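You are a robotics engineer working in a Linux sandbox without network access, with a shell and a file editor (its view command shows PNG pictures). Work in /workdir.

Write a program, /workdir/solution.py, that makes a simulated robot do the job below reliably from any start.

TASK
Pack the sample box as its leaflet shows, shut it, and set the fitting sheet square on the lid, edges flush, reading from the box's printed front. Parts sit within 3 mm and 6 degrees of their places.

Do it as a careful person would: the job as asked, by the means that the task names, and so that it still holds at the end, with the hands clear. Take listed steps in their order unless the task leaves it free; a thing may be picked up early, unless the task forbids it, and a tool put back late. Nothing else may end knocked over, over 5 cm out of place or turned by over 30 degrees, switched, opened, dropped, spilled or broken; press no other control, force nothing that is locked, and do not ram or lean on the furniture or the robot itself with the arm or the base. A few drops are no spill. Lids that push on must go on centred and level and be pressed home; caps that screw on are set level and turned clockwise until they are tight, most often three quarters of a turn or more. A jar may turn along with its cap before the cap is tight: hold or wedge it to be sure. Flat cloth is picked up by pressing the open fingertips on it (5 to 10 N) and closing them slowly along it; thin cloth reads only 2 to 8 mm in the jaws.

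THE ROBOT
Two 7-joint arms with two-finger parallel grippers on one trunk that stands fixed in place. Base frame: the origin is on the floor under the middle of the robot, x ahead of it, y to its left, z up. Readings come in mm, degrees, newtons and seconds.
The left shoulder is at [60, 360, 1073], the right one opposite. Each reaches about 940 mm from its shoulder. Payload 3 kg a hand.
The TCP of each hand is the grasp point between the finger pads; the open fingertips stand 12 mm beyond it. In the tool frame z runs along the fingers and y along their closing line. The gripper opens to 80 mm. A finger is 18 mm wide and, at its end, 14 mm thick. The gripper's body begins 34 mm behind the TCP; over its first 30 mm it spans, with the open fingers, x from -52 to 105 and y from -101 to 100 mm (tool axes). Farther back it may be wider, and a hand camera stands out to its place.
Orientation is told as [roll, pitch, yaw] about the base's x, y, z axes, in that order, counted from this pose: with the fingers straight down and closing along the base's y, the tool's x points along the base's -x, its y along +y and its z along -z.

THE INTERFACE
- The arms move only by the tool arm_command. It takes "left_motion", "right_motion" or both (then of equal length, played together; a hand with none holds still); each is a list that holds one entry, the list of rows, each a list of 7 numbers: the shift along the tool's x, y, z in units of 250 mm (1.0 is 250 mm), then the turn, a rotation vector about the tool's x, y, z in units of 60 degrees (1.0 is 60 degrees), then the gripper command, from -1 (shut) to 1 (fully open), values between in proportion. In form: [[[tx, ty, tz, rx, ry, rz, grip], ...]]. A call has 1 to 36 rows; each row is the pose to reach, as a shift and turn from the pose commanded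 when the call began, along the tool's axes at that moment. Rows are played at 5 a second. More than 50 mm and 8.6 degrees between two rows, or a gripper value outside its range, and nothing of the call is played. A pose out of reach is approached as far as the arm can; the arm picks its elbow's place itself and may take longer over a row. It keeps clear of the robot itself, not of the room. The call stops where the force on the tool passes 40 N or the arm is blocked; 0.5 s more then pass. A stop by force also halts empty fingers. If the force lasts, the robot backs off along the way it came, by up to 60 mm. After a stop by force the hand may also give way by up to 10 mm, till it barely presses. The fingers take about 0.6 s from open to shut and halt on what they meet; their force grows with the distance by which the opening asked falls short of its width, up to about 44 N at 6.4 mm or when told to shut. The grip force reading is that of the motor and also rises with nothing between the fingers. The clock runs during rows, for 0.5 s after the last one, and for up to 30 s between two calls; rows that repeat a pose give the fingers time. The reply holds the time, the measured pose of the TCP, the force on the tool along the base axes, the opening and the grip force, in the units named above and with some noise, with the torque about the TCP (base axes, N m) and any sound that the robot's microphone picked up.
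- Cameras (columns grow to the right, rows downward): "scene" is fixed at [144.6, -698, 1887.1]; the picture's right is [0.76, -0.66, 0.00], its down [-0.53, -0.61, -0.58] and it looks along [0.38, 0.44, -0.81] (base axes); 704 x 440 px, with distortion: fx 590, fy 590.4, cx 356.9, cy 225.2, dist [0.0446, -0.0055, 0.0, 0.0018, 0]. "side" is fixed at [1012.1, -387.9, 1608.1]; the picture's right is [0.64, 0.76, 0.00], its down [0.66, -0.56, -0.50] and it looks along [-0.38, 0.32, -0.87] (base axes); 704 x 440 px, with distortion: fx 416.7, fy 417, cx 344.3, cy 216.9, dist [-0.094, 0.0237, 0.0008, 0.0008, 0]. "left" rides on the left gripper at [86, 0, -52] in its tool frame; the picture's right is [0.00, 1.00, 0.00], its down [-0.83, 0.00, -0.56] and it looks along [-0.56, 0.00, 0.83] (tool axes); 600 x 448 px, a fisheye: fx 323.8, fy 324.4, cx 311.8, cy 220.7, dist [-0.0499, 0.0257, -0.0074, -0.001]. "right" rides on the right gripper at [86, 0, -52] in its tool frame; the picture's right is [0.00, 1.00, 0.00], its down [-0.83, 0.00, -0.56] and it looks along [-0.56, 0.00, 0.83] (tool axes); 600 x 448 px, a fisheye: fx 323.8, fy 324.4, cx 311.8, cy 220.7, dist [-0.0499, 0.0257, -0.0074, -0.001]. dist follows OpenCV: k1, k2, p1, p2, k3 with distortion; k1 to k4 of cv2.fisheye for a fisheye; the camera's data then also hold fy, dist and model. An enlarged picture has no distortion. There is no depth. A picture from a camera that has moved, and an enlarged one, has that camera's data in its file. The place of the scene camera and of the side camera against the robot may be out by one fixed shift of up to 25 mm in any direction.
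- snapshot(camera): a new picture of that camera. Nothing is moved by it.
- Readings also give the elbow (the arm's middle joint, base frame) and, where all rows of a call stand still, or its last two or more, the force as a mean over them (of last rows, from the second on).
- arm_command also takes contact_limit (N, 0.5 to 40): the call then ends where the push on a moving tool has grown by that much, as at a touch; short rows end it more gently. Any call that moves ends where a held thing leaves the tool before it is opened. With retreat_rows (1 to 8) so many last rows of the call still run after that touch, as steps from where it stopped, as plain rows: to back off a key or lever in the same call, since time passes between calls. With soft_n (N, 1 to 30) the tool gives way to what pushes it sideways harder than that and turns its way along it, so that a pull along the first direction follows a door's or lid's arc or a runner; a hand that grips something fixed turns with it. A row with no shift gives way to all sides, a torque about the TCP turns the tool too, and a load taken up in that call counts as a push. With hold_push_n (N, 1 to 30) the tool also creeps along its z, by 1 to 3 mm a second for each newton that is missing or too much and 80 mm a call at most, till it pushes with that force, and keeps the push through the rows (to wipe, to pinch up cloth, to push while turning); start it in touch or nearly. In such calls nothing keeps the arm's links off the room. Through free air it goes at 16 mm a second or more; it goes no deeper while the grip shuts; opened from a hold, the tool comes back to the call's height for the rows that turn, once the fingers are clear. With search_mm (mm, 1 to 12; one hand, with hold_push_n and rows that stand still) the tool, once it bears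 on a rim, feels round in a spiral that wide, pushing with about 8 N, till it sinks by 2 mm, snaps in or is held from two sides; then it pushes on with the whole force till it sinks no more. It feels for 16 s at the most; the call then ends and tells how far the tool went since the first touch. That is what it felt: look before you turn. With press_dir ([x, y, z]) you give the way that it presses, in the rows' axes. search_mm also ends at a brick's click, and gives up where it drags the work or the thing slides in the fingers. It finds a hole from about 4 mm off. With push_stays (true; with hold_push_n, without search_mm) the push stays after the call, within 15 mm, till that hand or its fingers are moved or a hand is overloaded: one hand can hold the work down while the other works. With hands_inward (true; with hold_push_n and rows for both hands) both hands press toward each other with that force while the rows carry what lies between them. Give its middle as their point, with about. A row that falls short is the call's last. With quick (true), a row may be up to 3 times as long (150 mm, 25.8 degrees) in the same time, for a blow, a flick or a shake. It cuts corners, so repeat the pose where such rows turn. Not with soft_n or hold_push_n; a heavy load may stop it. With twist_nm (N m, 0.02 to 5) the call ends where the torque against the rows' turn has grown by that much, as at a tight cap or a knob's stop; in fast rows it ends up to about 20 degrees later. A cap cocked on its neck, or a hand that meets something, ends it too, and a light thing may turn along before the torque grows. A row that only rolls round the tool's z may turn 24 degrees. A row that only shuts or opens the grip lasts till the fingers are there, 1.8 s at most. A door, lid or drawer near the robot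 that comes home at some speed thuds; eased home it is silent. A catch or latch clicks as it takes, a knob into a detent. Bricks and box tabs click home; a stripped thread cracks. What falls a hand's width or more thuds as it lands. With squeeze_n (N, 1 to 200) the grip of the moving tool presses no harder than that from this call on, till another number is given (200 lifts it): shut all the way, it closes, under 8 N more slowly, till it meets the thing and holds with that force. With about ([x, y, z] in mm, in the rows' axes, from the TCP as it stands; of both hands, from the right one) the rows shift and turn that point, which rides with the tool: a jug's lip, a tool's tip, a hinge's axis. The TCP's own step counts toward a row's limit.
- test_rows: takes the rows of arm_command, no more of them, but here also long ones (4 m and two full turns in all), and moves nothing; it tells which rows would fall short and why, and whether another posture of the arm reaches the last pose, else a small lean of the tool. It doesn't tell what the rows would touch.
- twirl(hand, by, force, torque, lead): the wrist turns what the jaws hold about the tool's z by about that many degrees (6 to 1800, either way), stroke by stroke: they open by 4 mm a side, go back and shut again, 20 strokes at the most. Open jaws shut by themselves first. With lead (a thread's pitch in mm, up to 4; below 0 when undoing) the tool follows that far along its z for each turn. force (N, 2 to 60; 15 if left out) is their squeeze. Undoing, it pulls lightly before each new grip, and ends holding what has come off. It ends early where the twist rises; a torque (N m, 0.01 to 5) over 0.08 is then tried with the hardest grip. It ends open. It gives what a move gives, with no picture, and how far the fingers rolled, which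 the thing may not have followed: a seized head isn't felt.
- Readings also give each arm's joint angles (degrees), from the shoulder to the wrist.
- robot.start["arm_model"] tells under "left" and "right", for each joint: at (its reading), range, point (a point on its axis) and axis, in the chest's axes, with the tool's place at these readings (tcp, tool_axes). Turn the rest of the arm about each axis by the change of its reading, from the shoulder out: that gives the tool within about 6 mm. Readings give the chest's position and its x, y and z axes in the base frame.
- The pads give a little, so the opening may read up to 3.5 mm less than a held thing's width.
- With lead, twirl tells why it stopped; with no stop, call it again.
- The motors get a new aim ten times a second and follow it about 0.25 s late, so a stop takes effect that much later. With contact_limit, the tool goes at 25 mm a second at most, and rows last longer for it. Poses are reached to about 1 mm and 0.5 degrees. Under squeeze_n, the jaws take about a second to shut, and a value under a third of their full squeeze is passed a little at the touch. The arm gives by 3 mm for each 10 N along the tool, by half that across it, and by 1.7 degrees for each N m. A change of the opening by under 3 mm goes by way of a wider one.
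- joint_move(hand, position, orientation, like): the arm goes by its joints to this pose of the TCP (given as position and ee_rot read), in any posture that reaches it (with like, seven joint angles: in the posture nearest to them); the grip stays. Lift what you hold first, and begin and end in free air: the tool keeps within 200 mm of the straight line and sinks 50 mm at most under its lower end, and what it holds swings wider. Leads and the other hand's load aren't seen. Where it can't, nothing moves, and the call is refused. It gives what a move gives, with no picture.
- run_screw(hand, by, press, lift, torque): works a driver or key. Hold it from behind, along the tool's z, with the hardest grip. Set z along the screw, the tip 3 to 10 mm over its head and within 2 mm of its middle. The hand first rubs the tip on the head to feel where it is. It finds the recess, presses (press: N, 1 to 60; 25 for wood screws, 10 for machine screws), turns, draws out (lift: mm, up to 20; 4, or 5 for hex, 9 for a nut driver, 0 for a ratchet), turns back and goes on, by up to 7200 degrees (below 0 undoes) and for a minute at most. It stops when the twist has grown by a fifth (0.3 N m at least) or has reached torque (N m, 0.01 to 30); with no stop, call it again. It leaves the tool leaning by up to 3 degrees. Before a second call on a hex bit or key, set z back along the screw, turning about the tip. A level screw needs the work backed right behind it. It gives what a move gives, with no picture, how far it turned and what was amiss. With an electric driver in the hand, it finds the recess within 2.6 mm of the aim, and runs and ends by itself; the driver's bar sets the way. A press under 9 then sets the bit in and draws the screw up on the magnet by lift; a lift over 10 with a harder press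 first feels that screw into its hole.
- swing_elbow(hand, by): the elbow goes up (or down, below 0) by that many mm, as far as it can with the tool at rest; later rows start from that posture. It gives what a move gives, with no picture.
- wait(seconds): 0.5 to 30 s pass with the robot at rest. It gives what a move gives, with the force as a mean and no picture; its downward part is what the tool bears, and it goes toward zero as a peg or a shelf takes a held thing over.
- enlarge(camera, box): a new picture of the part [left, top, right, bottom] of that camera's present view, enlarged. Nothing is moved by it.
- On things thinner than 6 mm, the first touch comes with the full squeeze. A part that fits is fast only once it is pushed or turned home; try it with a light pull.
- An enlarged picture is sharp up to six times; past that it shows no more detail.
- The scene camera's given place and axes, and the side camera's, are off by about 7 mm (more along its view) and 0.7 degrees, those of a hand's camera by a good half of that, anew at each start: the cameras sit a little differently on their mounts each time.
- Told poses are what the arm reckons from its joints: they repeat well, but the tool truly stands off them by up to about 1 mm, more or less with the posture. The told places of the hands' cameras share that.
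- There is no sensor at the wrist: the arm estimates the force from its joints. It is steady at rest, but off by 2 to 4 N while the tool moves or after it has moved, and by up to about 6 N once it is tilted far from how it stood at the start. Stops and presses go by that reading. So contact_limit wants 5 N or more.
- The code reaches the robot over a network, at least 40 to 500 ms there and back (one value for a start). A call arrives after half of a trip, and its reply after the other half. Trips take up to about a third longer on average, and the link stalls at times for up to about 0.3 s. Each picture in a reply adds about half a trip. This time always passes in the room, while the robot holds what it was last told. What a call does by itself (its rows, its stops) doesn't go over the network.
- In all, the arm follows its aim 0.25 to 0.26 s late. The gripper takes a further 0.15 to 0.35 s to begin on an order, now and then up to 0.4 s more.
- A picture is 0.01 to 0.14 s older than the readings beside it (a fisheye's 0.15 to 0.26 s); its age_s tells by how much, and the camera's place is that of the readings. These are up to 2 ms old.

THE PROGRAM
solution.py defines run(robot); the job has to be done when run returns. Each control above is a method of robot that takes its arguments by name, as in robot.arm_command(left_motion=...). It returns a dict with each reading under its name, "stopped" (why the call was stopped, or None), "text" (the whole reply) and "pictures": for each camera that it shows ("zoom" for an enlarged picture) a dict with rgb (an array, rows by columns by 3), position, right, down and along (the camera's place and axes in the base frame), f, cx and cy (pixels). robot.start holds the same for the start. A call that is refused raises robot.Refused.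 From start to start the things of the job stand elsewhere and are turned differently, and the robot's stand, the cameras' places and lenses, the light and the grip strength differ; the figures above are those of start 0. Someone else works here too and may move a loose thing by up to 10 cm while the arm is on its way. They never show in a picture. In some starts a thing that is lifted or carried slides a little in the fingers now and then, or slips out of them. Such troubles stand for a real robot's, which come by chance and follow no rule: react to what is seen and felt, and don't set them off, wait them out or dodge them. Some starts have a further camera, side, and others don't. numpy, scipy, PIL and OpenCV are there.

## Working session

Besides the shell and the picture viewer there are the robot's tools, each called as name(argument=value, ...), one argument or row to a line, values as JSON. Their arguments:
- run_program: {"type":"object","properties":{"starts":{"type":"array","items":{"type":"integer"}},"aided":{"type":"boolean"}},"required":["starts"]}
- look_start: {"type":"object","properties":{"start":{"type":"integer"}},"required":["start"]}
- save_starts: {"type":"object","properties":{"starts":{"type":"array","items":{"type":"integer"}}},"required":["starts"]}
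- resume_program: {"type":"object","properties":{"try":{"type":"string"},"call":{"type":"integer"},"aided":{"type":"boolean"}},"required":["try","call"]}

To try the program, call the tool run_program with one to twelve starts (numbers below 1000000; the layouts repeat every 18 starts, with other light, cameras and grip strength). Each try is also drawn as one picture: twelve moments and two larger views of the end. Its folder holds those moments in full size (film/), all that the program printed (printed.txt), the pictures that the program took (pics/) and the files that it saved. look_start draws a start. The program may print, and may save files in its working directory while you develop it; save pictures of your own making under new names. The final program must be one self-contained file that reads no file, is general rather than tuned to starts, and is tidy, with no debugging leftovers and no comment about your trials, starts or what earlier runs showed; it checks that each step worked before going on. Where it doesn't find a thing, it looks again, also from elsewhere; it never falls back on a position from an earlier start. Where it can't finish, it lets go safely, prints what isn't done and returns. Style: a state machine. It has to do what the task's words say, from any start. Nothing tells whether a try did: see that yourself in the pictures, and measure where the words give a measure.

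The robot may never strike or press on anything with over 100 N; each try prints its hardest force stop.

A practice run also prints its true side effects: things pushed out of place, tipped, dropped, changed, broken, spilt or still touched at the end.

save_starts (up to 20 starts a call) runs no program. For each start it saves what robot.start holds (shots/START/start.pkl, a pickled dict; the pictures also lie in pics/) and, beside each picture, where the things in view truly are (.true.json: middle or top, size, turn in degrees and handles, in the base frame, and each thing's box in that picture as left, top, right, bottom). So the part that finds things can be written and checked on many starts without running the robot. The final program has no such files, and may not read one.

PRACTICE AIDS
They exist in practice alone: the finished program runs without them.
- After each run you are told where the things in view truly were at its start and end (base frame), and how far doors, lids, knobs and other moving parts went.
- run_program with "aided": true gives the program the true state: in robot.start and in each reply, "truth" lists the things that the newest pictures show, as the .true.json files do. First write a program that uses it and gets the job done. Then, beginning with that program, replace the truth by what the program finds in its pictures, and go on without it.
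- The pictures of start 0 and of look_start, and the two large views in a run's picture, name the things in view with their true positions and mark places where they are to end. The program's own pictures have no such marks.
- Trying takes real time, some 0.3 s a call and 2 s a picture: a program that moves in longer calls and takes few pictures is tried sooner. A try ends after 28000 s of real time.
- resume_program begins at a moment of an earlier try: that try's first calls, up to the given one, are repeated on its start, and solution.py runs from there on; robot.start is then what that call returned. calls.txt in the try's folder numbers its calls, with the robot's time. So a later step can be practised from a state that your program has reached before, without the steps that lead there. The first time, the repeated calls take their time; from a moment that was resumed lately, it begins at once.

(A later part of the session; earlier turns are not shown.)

```bash
cd /workdir; cat tools/rv.py; cat tools/t_held.py; cat tools/mont.py
```

```text
import sys; sys.path.insert(0,'/workdir/tools')
from ds import *
import pickle,os
np.set_printoptions(precision=2,suppress=True,linewidth=200)
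class RB: pass
PN={p.name:p for p in PARTS}
def rundir(n,s=None): return sorted(glob.glob(f'/workdir/runs/{int(n):03d}_start{"*" if s is None else s}'))[0]
def meta(d,n): return json.load(open(f'{d}/{n}.json'))
def names(d): return sorted(os.path.basename(f)[:-5] for f in glob.glob(d+'/v[0-9]*.json'))
def job(d):
    s=int(d.split('start')[1])%18; rb=RB(); rb.start=pickle.load(open(f'/workdir/shots/{s}/start.pkl','rb')); return Job(rb)
def survey(d):
    j=job(d); sc=j.scene; views=[]
    for n in names(d):
        if meta(d,n)['loose']: break
        v=loadview(f'{d}/{n}'); v.name=n; v.shows_box=sc.take_in(v); views.append(v)
    for F in FIXTURES: sc.find_fixture(F,views)
    j.find_sheet([v for v in views if v.hand=='left']); j.take_stock(views)
    return j,views
def restore(j,d,n):
    m=meta(d,n); sc=j.scene; sc.state=np.array(m['state']); sc.cover=np.array(m['cover']); sc.lid=m['lid']
    sc.packed={PN[k]:np.array(x) for k,x in m['packed'].items()}; sc.loose={PN[k]:np.array(x) for k,x in m['loose'].items()}
    sc.doubtful={PN[k]:np.array(x) for k,x in m.get('doubtful',{}).items()}; sc.upset={PN[k] for k in m.get('upset',[])}
    sc.sheet=m['sheet'] and np.array(m['sheet']); sc.rest=m['rest'] and np.array(m['rest']); sc.bench={k:np.array(x) for k,x in m['bench'].items()}
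    j.part=m['part'] and PN[m['part']]; j.hold=m['hold'] and np.array(m['hold'])
    if sc.ground is None: sc.ground=Ground(sc.box)
    v=loadview(f'{d}/{n}'); v.name=n; (j.right if v.hand=='right' else j.left).pose=v.tool
    return v,m
def hmap(j,things=(),k=3):
    g=j.scene.ground; g.distance(np.zeros(3)); H=(g.distances<0).sum(2)*6
    im=cv2.applyColorMap(np.uint8(np.clip(H*1.5,0,255)),cv2.COLORMAP_JET); im[(H==0)&g.bench]=(120,150,170); im=cv2.resize(im,None,fx=k,fy=k,interpolation=0)
    for t in things:
        if 'size' in t:
            c=carry(inverse(g.frame)@shift(*t['centre'])@turn(z=t['yaw']),np.array([[1,1,0],[1,-1,0],[-1,-1,0],[-1,1,0]])*t['size']/2)
            cv2.polylines(im,[np.int32((c[:,1::-1]-[MAP_ZONE[1][0],MAP_ZONE[0][0]])/6*k+k/2)],True,(255,255,255))
    return np.ascontiguousarray(im[::-1,::-1]),H
def cached(s):
    D=pickle.load(open(f'/workdir/mc/{s}.pkl','rb')); j=job(D.pop('dir')); sc=j.scene; g=D.pop('ground'); sc.__dict__.update(D)
    sc.loose={PN[k]:v for k,v in {**D['loose'],**D['doubtful']}.items()}; sc.doubtful={}; sc.ground=Ground(sc.box); sc.ground.__dict__.update(g)
    return j
import sys; sys.path.insert(0,'/workdir/tools')
from rv import *
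import re
n=0; C=Counter()
for d in sorted(sum((glob.glob(f'/workdir/runs/{a}*') for a in sys.argv[1:]),[])):
    j=job(d); sc=j.scene
    for l in open(d+'/log.txt'):
        m=re.match(r'\s+(v\d+) held w \S+ d (.*?)( in box.*)?$',l.rstrip())
        if not m or not os.path.exists(f'{d}/{m[1]}.json'): continue
        mm=meta(d,m[1]); 
        if mm['tool'][2][3]>830: continue
        v,mm=restore(j,d,m[1]); sc.take_in(v); r=sc.fit_held(j.part,j.hold,v)
        old=None if 'None' in m[2] else np.array(re.sub(r'[\[\]]',' ',m[2]).split(),float)
        new=None if r is None else np.r_[place_of(r@inverse(j.hold)),rotvec(r@inverse(j.hold))]
        C['n']+=1; C['kept']+=r is j.hold
        if (old is None)!=(new is None) or old is not None and np.abs(old-new).max()>0.9: print(d[-14:],m[1],j.part.name,old,new,flush=True)
print(C)
import sys,cv2,numpy as np
out,cols,sc=sys.argv[1],int(sys.argv[2]),float(sys.argv[3])
ims=[cv2.imread(f) for f in sys.argv[4:]]
ims=[cv2.resize(i,None,fx=sc,fy=sc,interpolation=cv2.INTER_AREA if sc<1 else cv2.INTER_CUBIC) for i in ims]
H=max(i.shape[0] for i in ims);W=max(i.shape[1] for i in ims)
ims=[cv2.copyMakeBorder(i,0,H-i.shape[0],0,W-i.shape[1],0) for i in ims]
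for i,f in zip(ims,sys.argv[4:]): cv2.putText(i,f.split('/')[-1][:-4],(4,14),0,.45,(255,0,255),1)
while len(ims)%cols: ims.append(ims[0]*0)
cv2.imwrite(out,np.vstack([np.hstack(ims[k:k+cols]) for k in range(0,len(ims),cols)]))
```

```bash
cd /workdir; sed -n 380,720p src/60_job.py
```

```text
        arm.move(shift(z=-2) @ tool, step=1.5, contact_limit=5)
        press = {"hold_push_n": force, "press_dir": (-arm.pose[2, :3]).tolist()}
        arm.play([arm.pose] * 3, **press)
        loops = int(abs(heading(motion)) / 8 + 0.9)
        way = arm.line(arm.pose, motion @ arm.pose, 3.0, abs(heading(motion)) / (14 * loops) if loops else 1.0)
        angles = np.linspace(0, 360 * loops, len(way) + 1)[1:]
        arm.play([shift(6 * cos(angle) - 6, 6 * sin(angle)) @ pose for angle, pose in zip(angles, way)], **press)
        arm.move(shift(z=12) @ arm.pose, step=5.0)
        arm.move(shift(z=STAND_OFF - 12) @ arm.pose, step=25.0)

    def close_on(self, grasp, tool):
        arm, part = self.arm, self.part
        away = shift(*STAND_OFF * grasp.out) @ tool
        arm.move(shift(*25 * grasp.out) @ tool, step=15.0)
        if arm.move(tool, step=5.0, contact_limit=9):
            arm.settle(tool)
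            arm.grip(0.0, squeeze_n=part.squeeze)
            if abs(arm.opening - grasp.span + 1) < 3.5:
                del self.scene.loose[part]
                self.hold, self.span = grasp.hold, grasp.span
                arm.move(away, step=8.0)
                return self.carry
            arm.grip(grasp.jaws)
        else:
            self.planner.blocked.append(tool)
        arm.move(away, step=15.0)
        self.scene.doubt(part, self.scene.loose[part])
        return self.choose

    def load(self):
        return [(self.hold, self.part.half)]

    def check_hold(self):
        """Looks at the part in the fingers; returns the picture, or None if it does not show how the part is held."""
        if not self.holding():
            return None
        view = self.look(self.arm)
        view.blinds.pop()
        hold = self.scene.fit_held(self.part, self.hold, view)
        if hold is None:
            self.arm.rest()
            return None
        self.hold = hold
        return view

    def holding(self):
        return self.arm.opening > min(self.part.size) / 2

    def carry(self):
        """Decides whether the part goes into the box now or is set down first."""
        seen = self.check_hold()
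        if not self.holding():
            return self.dropped
        ready = seen and self.part is self.scene.due and self.scene.lid == LID_OPEN
        return self.pack if ready and self.planner.packing(self.part, self.hold, self.span) is not None else self.set_aside

    def set_aside(self):
        """Sets the part down on the bench, turning it toward upright if it has tumbled."""
        arm, part, planned = self.arm, self.part, self.hold
        self.attempt(f"set the {part.name} down", 16)
        arm.raise_elbow()
        parking = self.planner.parking(part, planned, self.span)
        if parking is None:
            raise Trouble(f"there is no room to set the {part.name} down")
        spot, pose = parking
        arrived = self.travel(arm, spot.stand_off, load=self.load())
        self.check_hold()
        if not self.holding():
            return self.dropped
        distance, angle = gap(planned, self.hold)
        if distance > 3 or angle > 3 or self.scene.astray:
            return self.set_aside
        goal, above = shift(z=-0.5) @ spot.tool @ planned @ inverse(self.hold), arm.pose
        if arrived:
            arm.move(goal, step=5.0, contact_limit=7)
        if not self.holding():
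            return self.dropped
        if not np.all(np.less(gap(arm.pose, goal), (4, 3))):
            self.planner.blocked.append(goal)
            arm.move(above, step=10.0)
            return self.set_aside
        self.release(spot.jaws, spot.out)
        if part in self.scene.upset:
            self.scene.doubt(part, pose)
        else:
            self.scene.loose[part] = pose
            self.look(arm)
        return self.choose

    def release(self, jaws, out):
        arm = self.arm
        arm.grip(jaws)
        self.hold = None
        arm.move(shift(*15 * out) @ arm.pose, step=5.0)
        arm.move(shift(*(STAND_OFF - 15) * out) @ arm.pose, step=20.0)

    def pack(self):
        """Brings the part over its pocket and down to the foam, steering by pictures that show both."""
        arm, part, scene = self.arm, self.part, self.scene
        self.attempt(f"get the {part.name} into its pocket", 6)
        view = None
        for height in (BOX_HEIGHT + 14, FOAM_TOP + 6):
            aim = self.planner.packing(part, self.hold, self.span, steady=view is not None)
            if aim is None:
                return self.withdraw
            goal = scene.box @ shift(z=height + part.half[2] - aim[2, 3]) @ aim @ inverse(self.hold)
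            arrived = self.lower(view.aim(goal)) if view else self.travel(arm, goal, load=self.load())
            closer = self.check_hold()
            if closer and not arrived:
                self.planner.blocked.append(scene.box @ aim @ inverse(self.hold))
            view = closer if closer and closer.shows_box else view
            if not (arrived and closer and view) or scene.astray:
                return self.withdraw
        return self.insert(view)

    def insert(self, view):
        """Sinks the part in its pocket; where it meets the rim, it is tried a little to either side."""
        arm, part, scene = self.arm, self.part, self.scene
        for aside in PECKS:
            aim = self.planner.packing(part, self.hold, self.span, steady=True)
            if aim is None:
                break
            self.lower(view.aim(scene.box @ aim @ inverse(self.hold) @ shift(x=aside - part.recess)))
            closer = self.check_hold()
            if closer is None:
                break
            view = closer if closer.shows_box else view
            off = inverse(aim) @ inverse(scene.box) @ view.locate(arm.pose) @ self.hold
            if np.abs(off[:2, 3]).max() < 2.2 and off[2, 3] < 1.5 and tilt(off) < 2.5:
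                self.release(self.span + RELEASE_SWING - 2, UP)
                scene.doubt_box(3.0 if part is RAIL else 0.7)
                return self.check_pocket
            arm.move(shift(z=max(FOAM_TOP + 4 + part.half[2] - aim[2, 3] - off[2, 3], 3)) @ arm.pose, step=5.0)
        return self.withdraw

    def lower(self, goal):
        """Gets in line above the goal, then comes down on it by touch."""
        arm = self.arm
        above = shift(z=max(arm.pose[2, 3] - goal[2, 3], 0)) @ goal
        return arm.move(above, step=10.0, swing=3.0) and arm.move(goal, step=4.0, contact_limit=7)

    def withdraw(self):
        """Lifts the part out of the box for another go."""
        arm = self.arm
        if not self.holding():
            return self.dropped
        if self.scene.over_box(arm.pose):
            bottom = (arm.pose @ self.hold)[2, 3] - self.part.half[2]
            arm.move(shift(z=max(TABLE + BOX_HEIGHT + 30 - bottom, 20)) @ arm.pose, step=10.0)
        return self.carry

    def seated(self, part, view):
        """Whether the part lies in its pocket; where the picture leaves a doubt, a second one is taken from above it."""
        scene = self.scene
        scene.packed[part] = part.seat()
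        pose = scene.fit_in_box(part, view)
        if pose is None:
            pose = scene.fit_in_box(part, self.look_into_pocket(part))
        if pose is None:
            scene.doubt(part, scene.box @ scene.packed.pop(part))
        else:
            scene.packed[part] = inverse(scene.box) @ pose
        return pose is not None

    def check_pocket(self):
        self.scene.packed[self.part] = self.part.seat()
        if not self.seated(self.part, self.look(self.arm)):
            return self.choose
        print(f"Packed the {self.part.name}.")
        return self.centre_rail if list(self.scene.packed) == [RAIL] else self.choose

    def centre_rail(self):
        """The rail's narrow foot lets it stand toward the front of its pocket; the shut fingers then push it to the middle."""
        arm, scene = self.right, self.scene
        self.attempts["centre the rail"] += 1
        if RAIL not in scene.packed or RAIL.pocket[0] - scene.packed[RAIL][0, 3] < 1.3 or self.attempts["centre the rail"] > 3:
            return self.choose
        box, end = scene.box, tool_pose((RAIL.pocket[0] - RAIL.half[1] - FINGER_WIDTH / 2 + 0.3, 0, FOAM_TOP + 1.5 + TIP))
        if self.travel(arm, box @ shift(-8, 0, 35) @ end, 0.0):
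            view = self.look(arm)
            start, goal = (view.aim(scene.box @ shift(-back) @ end) for back in (8, 0))
            if view.shows_box and scene.box_stands_at(box) and self.lower(start):
                arm.move(goal, step=1.0, contact_limit=12)
                arm.move(start, step=4.0)
                scene.doubt_box(2.0)
            arm.move(shift(z=STAND_OFF) @ arm.pose, step=20.0)
        self.seated(RAIL, self.look_from(arm, CLOSE_BOX_VIEW))
        return self.centre_rail

    def inspect(self):
        """A last look at every part in the box before the lid hides them."""
        self.attempt("get every part to lie in its pocket", 4)
        view = self.look_from(self.right, CLOSE_BOX_VIEW)
        return self.shut_lid if all(self.seated(part, view) for part in PARTS) else self.choose

    def dropped(self):
        arm, part = self.arm, self.part
        print(f"The {part.name} slipped out of the fingers.")
        held = arm.pose @ self.hold
        floor = TABLE + FOAM_TOP * self.scene.over_box(held, 10)
        self.scene.doubt(part, shift(*held[:2, 3], floor + part.half[2]) @ turn(z=heading(held)))
        self.hold = None
        arm.move(shift(z=60) @ arm.pose, step=20.0)
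        return self.choose

    # States: the sheet

    def locate_sheet(self):
        self.attempt("find the sheet", 6)
        views = []
        for spot in LEFT_VIEWS:
            views.append(self.look_from(self.left, spot))
            if len(views) > 1 and self.find_sheet(views):
                return self.square_sheet if self.sheet_lies_at(LID_TOP) else self.scoop_sheet
        return self.locate_sheet

    def scoop_sheet(self):
        """Gets the lower finger under the end of the sheet that overhangs its rest, and lifts it into the grip."""
        arm, scene = self.left, self.scene
        self.attempt("pick up the sheet", 4)
        if not self.sheet_lies_at(REST_SIZE[2]):
            raise Trouble("the sheet lies flat on the bench")
        end = turn(z=0 if scene.sheet[0, 0] > 0 else 180)

        def pose(*stage):
            return scoop_pose(scene.sheet @ end, REST_SIZE[0] / 2, *stage)

        def before(back):
            return shift(*(scene.sheet @ end)[:3, :3] @ [-back, 0, -2.5]) @ pose(skew, 0, SCOOP_SLOPE, FULL_OPENING)

        skew = next((skew for skew in range(0, 30, 3) if arm.bend(pose(skew, *SCOOP[-1])) > 30), 30)
        self.fly(arm, shift(z=170) @ before(35))
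        arm.take_posture(shift(z=150) @ before(35), SCOOP_POSTURE)
        if not (arm.move(shift(z=30) @ before(35), step=20.0) and arm.move(before(35), step=5.0, contact_limit=9)):
            return self.locate_sheet
        sheet = scene.fit_sheet(scene.sheet, [self.look(arm)], 2.0)
        if sheet is None:
            return self.locate_sheet
        scene.sheet = sheet
        arm.settle(before(30))
        arm.move(before(0), step=6.0, contact_limit=9)
        for stage in SCOOP:
            arm.move(pose(skew, *stage), jaws=stage[2], step=5.0, swing=3.0)
        arm.grip(0.0, squeeze_n=200)
        self.sheet_hold = scene.sheet, end, skew
        scene.sheet = None
        return self.lay_sheet

    def lay_sheet(self):
        """Brings the sheet round over the lid and lays it there, a little askew where the wrist bends no farther."""
        arm, scene = self.left, self.scene
        self.attempt("lay the sheet on the lid", 4)
        box, (_, end, skew) = scene.box, self.sheet_hold
        for askew in range(0, 46, 2):
            place = scene.sheet_place @ end @ turn(z=-askew)
            landing = scoop_pose(place, SHEET_LENGTH / 2, skew, *LANDING)
            if arm.bend(landing) + arm.droop(landing) < -14 * self.attempts["lay the sheet on the lid"]:
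                break
        if self.swing_sheet(shift(z=100) @ landing):
            self.look(arm)
            if scene.box_stands_at(box) and self.unscoop(place, SHEET_LENGTH / 2):
                scene.covered = True
                return self.locate_sheet
        if not arm.lost_hold:
            return self.lay_sheet
        print("The sheet slipped out of the fingers.")
        self.leave_sheet()
        return self.locate_sheet

    def swing_sheet(self, goal):
        """Takes the sheet to a pose in free air. It is turned while it hangs, which keeps the wrist clear of its limits."""
        arm = self.left
        arm.move(shift(z=max(TABLE + 220 - arm.pose[2, 3], 0)) @ arm.pose, step=15.0)
        hanging = [tool_pose((*carry(at, (0, 0, 100))[:2], TABLE + 330), yaw_of(at)) for at in (arm.pose, goal)]
        if not arm.stopped:
            arm.move(*hanging, goal, step=25.0, swing=5.0)
        return arm.nearly_at(goal)

    def unscoop(self, place, pivot):
        """Lowers the sheet on to this place and draws the finger out from under it; tells whether it got there."""
        arm, skew = self.left, self.sheet_hold[2]
        place = place @ shift(-SHEET_RUN_ON)
        landing = shift(z=1) @ scoop_pose(place, pivot, skew, *LANDING)
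        arm.move(shift(z=20) @ landing, step=15.0)
        if arm.stopped or not (arm.move(landing, step=8.0) or arm.nearly_at(landing)):
            return False
        for stage in UNSCOOP:
            arm.move(scoop_pose(place, pivot, skew, *stage), jaws=stage[2], step=5.0, swing=3.0)
        arm.move(shift(*-36 * place[:3, 0]) @ arm.pose, step=3.0)
        self.leave_sheet()
        return True

    def leave_sheet(self):
        arm, self.sheet_hold = self.left, None
        arm.move(shift(z=max(CRUISE - arm.pose[2, 3], 0)) @ arm.pose, step=25.0)
        arm.take_posture(self.viewpoint(arm, LEFT_VIEWS[0]), HOME_POSTURE)

    def square_sheet(self):
        """Turns and slides the sheet under the open fingertips until its edges are flush with the lid's."""
        arm, scene = self.left, self.scene
        self.attempt("square the sheet", 12)
        view = self.look_from(arm, SHEET_VIEW)
        scene.sheet = scene.fit_sheet(scene.sheet, [view], 6.0)
        if scene.sheet is None or not view.shows_box:
            return self.locate_sheet
        error = inverse(scene.sheet_place) @ scene.sheet
        off = np.linalg.norm(error[:2, 3]) + SHEET_LENGTH / 2 * abs(np.radians(heading(error)))
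        if off < (1.4 if self.attempts["square the sheet"] < 8 else 2.4):
            self.sheet_set = True
            return None
        spin, middle = np.clip(-2 * heading(error), -120, 120), shift(*scene.sheet[:2, 3], scene.sheet_place[2, 3] + TIP)
        press = middle @ tool_pose((0, 0, 0), arm.middle_yaw(middle @ FINGERS_DOWN) - spin / 2)
        goal = shift(*scene.sheet_place[:2, 3], middle[2, 3]) @ turn(z=spin) @ turn_of(press)
        arm.move(shift(z=STAND_OFF) @ press)
        self.slide(arm, view.aim(press), goal @ inverse(press), 6.0)
        scene.sheet = scene.sheet_place
        scene.doubt_box(0.7)
        return self.square_sheet

    def let_go(self):
        """Puts down whatever a hand still holds."""
        if self.hold is not None:
            arm = self.arm
            arm.move(shift(z=TABLE - (arm.pose @ self.hold)[2, 3]) @ arm.pose, step=5.0, contact_limit=7)
            self.release(self.span + RELEASE_SWING, UP)
        if self.holding_lid:
            self.lay_lid_back()
        if self.sheet_hold:
            source, end, skew = self.sheet_hold
            if self.swing_sheet(shift(z=130) @ scoop_pose(source @ end, REST_SIZE[0] / 2, skew, *LANDING)):
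                self.unscoop(source @ end, REST_SIZE[0] / 2)


def run(robot):
    Job(robot).run()
```

```bash
cd /workdir; cat src/40_scene.py
```

```text
# ---------------------------------------------------------------- what is known of the scene

BOX_ZONE = ((350.0, 950.0), (-400.0, 400.0))
WORK_ZONE, SHEET_ZONE = ((-240.0, 420.0), (-500.0, 420.0)), ((-320.0, 440.0), (-340.0, 560.0))
NEARBY = ((-150.0, 150.0), (-150.0, 150.0))
MAP_ZONE, MAP_CELL, MAP_HEIGHTS = ((-260.0, 520.0), (-600.0, 560.0)), 6.0, np.arange(42.0, 330.0, 6.0)
PERCH_CELL, PERCH_GRID = 3.0, np.array([84, 84, 36])
MOUNTS = {"right": slice(0, 6), "left": slice(6, 12)}
CORNERS = np.array([[x, y, z] for x in (-1, 1) for y in (-1, 1) for z in (-1, 1)], float)


def level_step(pose, step):
    """The pose shifted along the base's axes, yawed and, by a fifth number, rolled about its own length."""
    return shift(*step[:3]) @ shift(*place_of(pose)) @ turn(z=step[3]) @ turn_of(pose) @ turn(x=step[4:].sum())


def fit_level(views, outline, pose, cover, screens):
    """Lays the outline of a thing that lies level on the pictures; returns its pose and the fit."""
    fit = align(views, outline, lambda view, step: inverse(view.pose) @ level_step(pose, step), cover, screens)
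    return level_step(pose, fit.step), fit


class Ground:
    """A map of the bench and of the most that unknown things can rise above it.

    A place is free where some camera has looked through it at bare ground.
    """

    def __init__(self, box):
        self.frame = box
        self.points = plane(box, *MAP_ZONE, 0.0, MAP_CELL)
        self.heights = np.full(self.points.shape[:2], MAP_HEIGHTS[-1])
        self.bench, self.whole_bench = np.zeros((2, *self.heights.shape), bool)
        self.distances = None
        self.clear(box, (-BOX_DEPTH / 2 - 10, 1.5 * BOX_DEPTH), (-BOX_WIDTH / 2 - 15, BOX_WIDTH / 2 + 15))

    def clear(self, frame, x, y):
        """Marks a stretch on which all that stands is known."""
        local = carry(inverse(frame), self.points)
        self.heights[patch(local[..., 0] - np.mean(x), local[..., 1] - np.mean(y), np.ptp(x) / 2, np.ptp(y) / 2)] = 0

    def carve(self, view, low_things):
        bare = view.bare()
        for pose, half in low_things:
            corners = view.pixels(carry(pose, CORNERS * (half + 4)))
            cv2.fillConvexPoly(bare, cv2.convexHull(corners.astype(np.int32)), 1)
        for height in MAP_HEIGHTS:
            doubted = np.flatnonzero(self.heights > height)
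            points = self.points.reshape(-1, 3)[doubted] + [0, 0, height]
            pixels = view.pixels(points)
            hit = view.framed(pixels)
            hit[hit] = bare[tuple(pixels[hit, ::-1].astype(int).T)] > 0
            hit[hit] = ~screened(view.eye, points[hit], view.blinds)
            self.heights.flat[doubted[hit]] = height if height > MAP_HEIGHTS[0] else 0
        self.bench |= view.sees(self.points) & (view.sample(view.pixels(self.points), view.shows("bench") * bare) > 0.5)
        self.whole_bench = ndimage.binary_closing(self.bench, np.ones((13, 13)))
        self.distances = None

    def cells(self, points):
        local = (carry(inverse(self.frame), points) - [MAP_ZONE[0][0], MAP_ZONE[1][0], 0]) / MAP_CELL
        top = np.array([*self.heights.shape, MAP_HEIGHTS[-1] / MAP_CELL + 10]) - 1
        return tuple(np.moveaxis(np.clip(np.rint(local), 0, top).astype(int), -1, 0))

    def distance(self, points):
        if self.distances is None:
            levels = np.arange(MAP_HEIGHTS[-1] / MAP_CELL + 10) * MAP_CELL
            heights = ndimage.grey_closing(ndimage.grey_opening(self.heights, 3), 9)
            self.distances = ndimage.distance_transform_edt(levels >= heights[..., None], MAP_CELL) - MAP_CELL / 2
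        return self.distances[self.cells(points)]

    def on_bench(self, points):
        return self.whole_bench[self.cells(points)[:2]].all()


class Scene:
    """The things of the job, as the hands' cameras have seen them.

    The box and the errors of both cameras' mounts are estimated together, from every picture
    that shows the box. It is astray when a picture that should show it does not, and covered once
    the sheet lies on it. A part is packed, loose, doubtful (about there, but to be looked at) or missing;
    it counts as upset from the first doubt until it has been seen upright again.
    """

    def __init__(self):
        self.state = np.zeros(16)
        self.cover = spread([3.5] * 3, [0.5] * 3, [3.5] * 3, [0.5] * 3, [6, 6, 0.5, 3])
        self.bench = {}
        self.ground = None
        self.lid, self.covered, self.astray = LID_OPEN, False, False
        self.loose, self.doubtful, self.packed = {}, {}, {}
        self.upset = set()
        self.sheet = self.rest = None
        self.fixtures = []

    @property
    def box(self):
        return shift(*self.state[12:15]) @ turn(z=self.state[15])

    @property
    def sheet_place(self):
        """Where the sheet's face belongs: on the lid, with its heading toward the hinge."""
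        return self.box @ shift(z=LID_TOP + SHEET_THICKNESS) @ turn(z=-90)

    @property
    def due(self):
        return next((part for part in PARTS if part not in self.packed), None)

    def part_cuboids(self, but=()):
        poses = {**self.loose, **self.doubtful, **{part: self.box @ pose for part, pose in self.packed.items()}}
        return [(pose, part.half) for part, pose in poses.items() if part not in but]

    def sheet_cuboids(self):
        """The sheet, and the rest that it lay on."""
        x, y = SHEET_LENGTH / 2, SHEET_WIDTH / 2
        sheet = [] if self.sheet is None else [cuboid(self.sheet, (-x, x), (-y, y), (-SHEET_THICKNESS, 0))]
        return sheet + ([] if self.rest is None else [(self.rest, np.array(REST_SIZE) / 2 + [4, 8, 0])])

    def screens(self, but=()):
        """What may hide a part from a camera."""
        return (box_cuboids(self.box, 0.7) + lid_cuboids(self.box, self.lid) + self.part_cuboids(but)
                + self.sheet_cuboids() + self.fixtures)

    def find_fixture(self, fixture, views):
        (score, top), = search(views, fixture.pattern, fixture.radius, self.box, fixture.zone, fixture.height,
                               range(-30, 31, 3), self.screens(), cell=4.0, count=1)
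        pose, fit = fit_level(views, fixture.outline, top @ shift(z=-fixture.height), spread(6, 6, 0.3, 2), self.screens())
        if score > 0.4 and fit.share > 0.4:
            self.fixtures += fixture.cuboids(pose)
            self.ground.clear(pose, *fixture.surroundings)

    def map_ground(self, view):
        self.ground.carve(view, [cuboid(self.box, (-BOX_DEPTH / 2, BOX_DEPTH / 2), (-BOX_WIDTH / 2, BOX_WIDTH / 2), (0, BOX_HEIGHT))]
                          + self.part_cuboids() + self.sheet_cuboids())

    # The box and its lid

    def box_stands_at(self, pose):
        return gap(pose, self.box)[0] < 5 and not self.astray

    def doubt_box(self, push):
        self.cover = self.cover + spread([0] * 12, push, push, 0, push / 3)

    def take_in(self, view):
        """Places a new picture and balances its colours; tells whether it shows the box."""
        view.mount = view.mount @ nudge(self.state[MOUNTS[view.hand]])
        view.pose = view.tool @ view.mount
        view.balance(self.bench.get(view.hand, np.median(view.rgb, (0, 1))))
        there = self.ground is not None and self.follow_box(view)
        if not there and not self.find_box(view):
            return False
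        points = plane(self.box, (-100, 250), (-300, 170), 0.0, 8.0)
        points = points[view.sees(points, box_cuboids(self.box, -8) + self.screens())]
        if len(points) > 400:
            self.bench[view.hand] = np.median(view.sample(view.pixels(points)[None])[0], 0)
            view.balance(self.bench[view.hand])
        return True

    def follow_box(self, view):
        """Lays the box's edges on the picture, allowing for a push that it may have had."""
        def camera(step):
            return view.told @ nudge((self.state + step[:16])[MOUNTS[view.hand]]) @ nudge(step[16:])

        def relative(_, step):
            state = self.state + step[:16]
            return inverse(camera(step)) @ shift(*state[12:15]) @ turn(z=state[15])

        def outline(eye):
            return box_outline(eye, [part for part in PARTS if part not in self.packed]) if self.lid else shut_box_outline(eye)

        def fit_within(drift):
            cover = block_diag(self.cover + spread([0] * 12, drift, drift, 0, drift / 2), spread([0.4] * 3, [0.06] * 3))
            return align([view], outline, relative, cover, screens)

        screens = self.screens()[1:] if self.lid else [(pose, half + [2.5, 2.5, 0]) for pose, half in self.sheet_cuboids()]
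        known = self.cover[12, 12] < 4
        still, pushed = fit_within(0.15), fit_within(4.0)
        fit = pushed if pushed.merit > still.merit + 3 else still
        if fit.matched < 40 or fit.share < (0.55 if known and fit is still else 0.7):
            self.astray |= bool(still.samples > 110 and still.share < 0.22)
            return False
        view.pose = camera(fit.step)
        self.state, self.cover, self.astray = self.state + fit.step[:16], fit.cover[:16, :16], False
        view.mount = inverse(view.tool) @ view.told @ nudge(self.state[MOUNTS[view.hand]])
        return True

    def find_box(self, view):
        before = self.state, self.cover, self.astray
        top = plain_pattern("white" if self.covered else "teal", BOX_DEPTH / 2, BOX_WIDTH / 2)
        pattern, z = (box_pattern, FOAM_TOP) if self.lid else (top, LID_TOP)
        for score, pose in search([view], pattern, 160, shift(z=TABLE), BOX_ZONE, z, range(-60, 61, 4), cell=4.0):
            self.state = np.r_[self.state[:12], pose[:2, 3], TABLE, heading(pose)]
            self.cover = block_diag(self.cover[:12, :12], spread([6, 6, 0.5, 3]))
            if score > 0.3 and self.follow_box(view):
                self.ground = self.ground or Ground(self.box)
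                return True
            self.state, self.cover, self.astray = before
        return False

    def lid_angle(self, view):
        """The angle at which the lid covers the most of its colour in the picture, refined on its edges, or None."""
        face = plane(np.eye(4), (2, BOX_DEPTH), (2 - BOX_WIDTH / 2, BOX_WIDTH / 2), -LID_THICKNESS / 2, 4.0).reshape(-1, 3)
        teal = 2 * view.shows("teal") - 1

        def covered(angle):
            lid = self.box @ lid_frame(angle)
            points = carry(lid, face)
            rays = view.eye - points
            areas = 16.0 * view.sees(points) * np.abs(rays @ lid[:3, 2]) / np.linalg.norm(rays, axis=1) ** 3
            return view.sample(view.pixels(points)[None], teal)[0] @ areas

        guess = max(np.arange(0.0, LID_OPEN + 1, 2.0), key=covered)
        if abs(unit(carry(inverse(self.box @ lid_frame(guess)), view.eye))[2]) < sin(12):
            return None
        fit = align([view], lid_outline, lambda _, step: inverse(view.pose) @ self.box @ lid_frame(guess + step[0]), spread(1.5))
        return guess + fit.step[0] if covered(guess) > 0.025 else None

    # The parts

    def marked(self, part, pose, view):
        """Whether the holes or the print on the part's top show where this pose has them; None if the picture cannot tell.

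        The rail's holes go right through it.
        """
        if part is RAIL and carry(inverse(pose), view.eye)[2] < 0:
            pose = pose @ turn(x=180)
        close, top, screens = view.zoom or view, pose @ shift(z=part.half[2]), self.screens([part])
        if part.holes and close.sharpness(top) > 3.2 / part.bore:
            clearness, least = close.spots(top, part.holes, part.bore, screens), 0.22
        elif view.zoom and close.sharpness(top) > 1.8:
            clearness, least = close.lettering(top, *part.half[:2] * (0.55 if part.round else 0.75), not part.round, screens), 0.04
        else:
            return None
        return None if clearness is None else bool(clearness > least)

    def fit_part(self, part, pose, views, doubt, spin=None):
        """Lays the outline of a part at rest on the pictures. On its side, the rail may rest on its head or lean on its foot."""
        spin = 0.01 if part.round and abs(pose[2, 2]) > 0.9 else spin or 60 * doubt / (np.abs(pose[:2, :3]) @ part.size).max() + 1
        roll = [8.0] if part is RAIL and abs(pose[2, 1]) > 0.9 else []
        _, fit = fit_level(views, part.outline, pose, spread(doubt, doubt, 0.4, spin, roll), self.screens([part]))
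        return level_step(pose, fit.step[:4] * [1, 1, 0, 1]), fit

    def sight(self, part, pose, views, doubt=2.5, spin=None):
        """The share of the part's outline that the pictures show near this pose, and its pose there; or None.

        The rail mirrors what is round it, so its colour is no test.
        """
        pose, fit = self.fit_part(part, pose, views, doubt, spin)
        screens, ends = self.screens([part]), np.array_split(part.painted(pose), 2)
        coloured = part is RAIL or all(any(view.share(part.colour, end, screens) > 0.35 for view in views) for end in ends)
        return (fit.share, pose) if fit.matched > 20 and fit.share > (0.55 if coloured else 0.7) else None

    def sightings(self, part, views, frame, zone):
        """The poses in which the part fits the pictures somewhere in a level zone, the best first."""
        found, others = [], Room(self.screens([part]))
        screens = box_cuboids(self.box) + lid_cuboids(self.box, self.lid) + self.fixtures
        rests, flips = (part.rests[::2], part.rests[:2]) if part in self.upset else (part.rests[:1],) * 2
        for rest in rests:
            length, width, height = np.abs(rest[:3, :3]) @ part.size
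            tumbled = part.turns(rest) > 0
            yaws = [0] if part.round and not tumbled else np.arange(0, 180, 300 / length + 2)
            spins, doubts = (range(0, 180, 30), (4.0, 10.0)) if tumbled and length < 1.4 * width else ([0], (3.0,))
            for score, top in search(views, part.pattern(rest), max(length, width) / 2 + 16, frame, zone, height, yaws, screens):
                middle = top @ shift(z=-height / 2)
                if score > 0.25 and others.distances(place_of(middle)[None])[0] > 6:
                    poses = (middle @ turn(z=spin) @ rest @ flip for spin, flip in product(spins, flips))
                    fits = filter(None, (self.sight(part, pose, views, *doubts) for pose in poses))
                    found += sorted(fits, key=lambda fit: fit[0])[-1:]
        return [pose for _, pose in sorted(found, key=lambda fit: -fit[0])]

    def weigh(self, part, pose, views):
        """How well the pictures bear this pose out, whether they show the marks on the part's top, and the pose as last seen."""
        weight, marks = 0.0, set()
        for view in views:
            for close in filter(None, (view, view.zoom)):
                seen, fit = self.fit_part(part, pose, [close], 2.0 if close is view else 1.0)
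                if fit.share > 0.5:
                    weight, pose = weight + fit.weight, seen
            marks.add(self.marked(part, pose, view))
        return weight * (1.5 if True in marks else False not in marks), True in marks, pose

    def over_box(self, pose, margin=0.0):
        x, y, _ = place_of(inverse(self.box) @ pose)
        return patch(x, y, BOX_DEPTH / 2 + margin, BOX_WIDTH / 2 + margin)

    def near_seat(self, part):
        """Whether a loose part lies upright at about its own place in the box."""
        return part in self.loose and not part.turns(self.loose[part]) and gap(self.loose[part], self.box @ part.seat())[0] < 5

    def guesses(self, part, view):
        """The poses, any way up, that a doubtful part may have where it is thought to be, or nearby on the bench or the foam."""
        thought, flips = self.doubtful[part], part.rests[:2]
        poses = [seen[1] for seen in (self.sight(part, thought @ flip, [view], 4.0) for flip in flips) if seen][:1]
        for floor in (0, FOAM_TOP)[:1 + self.over_box(thought, 70)]:
            near = self.sightings(part, [view], shift(*thought[:2, 3], TABLE + floor), NEARBY)
            poses += [pose for pose in near if self.over_box(pose) == bool(floor)][:3]
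        return [pose @ flip for pose in poses for flip in flips]

    def evidence(self, part, colour, points, view):
        """What the picture says for or against this colour at each point; little, where a known thing lies behind it."""
        def beyond(height):
            return view.eye + (points - view.eye) * (TABLE + height - view.eye[2]) / (points[..., 2:] - view.eye[2])

        x, y, _ = np.moveaxis(carry(inverse(self.box), beyond(FOAM_TOP)), -1, 0)
        ends = np.where(patch(x, y, BOX_DEPTH / 2, BOX_WIDTH / 2)[..., None], beyond(FOAM_TOP), beyond(0))
        known = screened(view.eye, ends, [(pose, half + 1.5) for pose, half in self.screens([part])[1:]])
        shown = view.sample(view.pixels(points), view.shows(colour, 0.6))
        return view.sees(points, self.screens([part])) * shown * (1 - 0.5 * known)

    def perches(self, part, views):
        """The poses, at any slant, in which a doubtful part may rest in the box or on something else nearby."""
        corner, coat = np.r_[self.doubtful[part][:2, 3] - PERCH_CELL * PERCH_GRID[:2] / 2, TABLE], part.coat()
        points = corner + PERCH_CELL * np.moveaxis(np.indices(PERCH_GRID), 0, -1).reshape(-1, PERCH_GRID[2], 3)
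        maps = [sum(self.evidence(part, colour, points, view) for view in views).reshape(PERCH_GRID) ** 2 for colour in coat]

        def score(places, turns):
            cells = (np.moveaxis(turns @ body.T + (places - corner)[..., None], 1, 0) / PERCH_CELL for body in coat.values())
            return sum(ndimage.map_coordinates(values, at, order=1).sum(1) for values, at in zip(maps, cells))

        def refit(pose, doubt):
            fit = align(views, part.outline, lambda view, step: inverse(view.pose) @ pose @ nudge(step),
                        spread(2, 2, 2, doubt, [20 * doubt / part.size[0]] * 2), self.screens([part]))
            return fit.weight, pose @ nudge(fit.step)

        def best(fits, count):
            return [pose for _, pose in sorted(fits, key=lambda fit: -fit[0])[:count]]

        likely = points.reshape(-1, 3)[np.argsort(-ndimage.uniform_filter(maps[0], 3).ravel())[:1000]]
        rolls = [turn(), turn(x=90), turn(y=90)] if part.round else [turn(x=roll) for roll in range(0, 360, 90)]
        poses = best((refit(rough @ roll, 10) for rough in anneal(score, likely, max(part.size)) for roll in rolls), 6)
        poses = best((refit(pose @ roll, 3) for pose in poses for roll in rolls), 3)
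        return [pose @ flip for pose in poses for flip in part.rests[:2] if part.aloft(pose) and self.sight(part, pose, views, 1.0)]

    def settle(self, part, found):
        """Ends the doubt about a part: it lies as it was last thought to, or it is missing."""
        pose = self.doubtful.pop(part)
        if found:
            self.loose[part] = pose
            if not part.turns(pose):
                self.upset.discard(part)

    def find_part(self, part, views):
        """Looks for the part anywhere on the bench; one that may have tumbled stays in doubt."""
        poses = self.sightings(part, views, self.box, WORK_ZONE)
        if part not in self.upset:
            marks = [{self.marked(part, pose, view) for view in views} for pose in poses]
            poses = [pose for pose, seen in zip(poses, marks) if True in seen or False not in seen]
        if poses:
            (self.doubtful if part in self.upset else self.loose)[part] = poses[0]
        return bool(poses)

    def review(self, view):
        """Checks on the loose parts that lie in plain view."""
        for part, pose in list(self.loose.items()):
            if np.linalg.norm(place_of(pose) - view.eye) < 330 and view.sees(part.painted(pose), self.screens([part])).mean() > 0.7:
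                seen = self.sight(part, pose, [view])
                if seen and self.marked(part, seen[1], view) is not False:
                    self.loose[part] = seen[1]
                else:
                    self.doubt(part, pose)

    def doubt(self, part, pose):
        self.loose.pop(part, None)
        self.doubtful[part] = pose
        self.upset.add(part)

    def fit_held(self, part, hold, view):
        """The part's pose in the tool, which may have slid or twisted between the pads, or None.

        With its foot hidden, only a small change can be told; with most of it hidden, it is taken to sit as it did.
        """
        def relative(_, step):
            return inverse(view.mount) @ nudge(step) @ hold

        def hidden(points):
            return view.sees(points, screens[1:]).sum() < 0.5 * view.sees(points).sum()

        best, screens, pose = None, box_cuboids(self.box, 0.7) + self.part_cuboids(self.loose), view.true_tool @ hold
        edges = carry(pose, part.outline(place_of(inverse(hold) @ view.mount))[:, 0])
        if hidden(edges):
            return hold
        changes = (1.0, 0.3, 0.3, 0.3, 0.6, 0.3), (4.0, 0.3, 2.5, 0.3, 5.0, 0.3), (4.0, 0.8, 3.0, 4.0, 12.0, 2.0)
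        for doubts in changes[:1] if hidden(edges[edges[:, 2] < pose[2, 3] - part.half[2] + 6]) else changes:
            fit = align([view], part.outline, relative, spread(doubts), screens)
            if fit.matched > 20 and fit.share > 0.5 and (best is None or fit.score > 1.1 * best.score):
                best = fit
        return best and nudge(best.step) @ hold

    def fit_in_box(self, part, view):
        """The pose of a part that was let go in its pocket, or None unless it lies flat on the floor of it."""
        seat = self.box @ part.seat()
        yaw = 0.01 if part.round else 1.0

        def relative(_, step):
            return inverse(view.pose) @ seat @ nudge(step)

        flat, free = (align([view], part.outline, relative, cover, self.screens([part]))
                      for cover in (spread(1.3, 1.3, 0.2, 0.2, 0.2, yaw), spread(2.5, 2.5, 4.0, 6.0, 6.0, 2 * yaw)))
        level = flat.score > 0.8 * free.score or free.step[2] + np.abs(np.radians(free.step[3:5])) @ part.half[1::-1] < 4
        seated = level and flat.share > 0.5 and np.linalg.norm(flat.step[:2]) < (3.9 if part is RAIL else 2.7)
        return seat @ nudge(flat.step) if seated else None

    # The sheet

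    def fit_sheet(self, pose, views, doubt):
        """The sheet's pose near this one, or None; the pictures may disagree a little about it."""
        screens = lid_cuboids(self.box, self.lid) + box_cuboids(self.box, 0.7)
        pose, _ = fit_level(views, sheet_outline, pose, spread(doubt, doubt, 0.4, doubt / 2), screens)
        fits = [fit_level([view], sheet_outline, pose, spread(1.0, 1.0, 0.4, 0.3), screens)[1] for view in views]
        return pose if sum(fit.matched for fit in fits) > max(40, 0.7 * sum(fit.samples for fit in fits)) else None

    def find_sheet(self, views, height):
        """Finds the sheet lying level at this height, with y toward its heading, which is its darkest margin."""
        screens = lid_cuboids(self.box, self.lid) + box_cuboids(self.box, 0.7)
        for score, pose in search(views, plain_pattern("white", SHEET_LENGTH / 2, SHEET_WIDTH / 2), 152, self.box,
                                  SHEET_ZONE, height, range(0, 180, 4), screens, cell=4.0):
            pose = self.fit_sheet(pose, views, 4.0) if score > 0.25 else None
            if pose is not None:
                margin = plane(np.eye(4), (-95, 95), (48, 68), 0.0, 1.0).reshape(-1, 3)
                self.sheet = max((pose, pose @ turn(z=180)), key=lambda way: max(
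                    view.ink(carry(way, margin), screens) for view in views))
                return True
        return False
```

```bash
cd /workdir; rm -f /tmp/a.png; python tools/mont.py /tmp/a.png 2 1 runs/057_start2/v131.png runs/057_start2/v139.png runs/057_start2/v143.png runs/057_start2/v203.png
```

```text
(no output)
```

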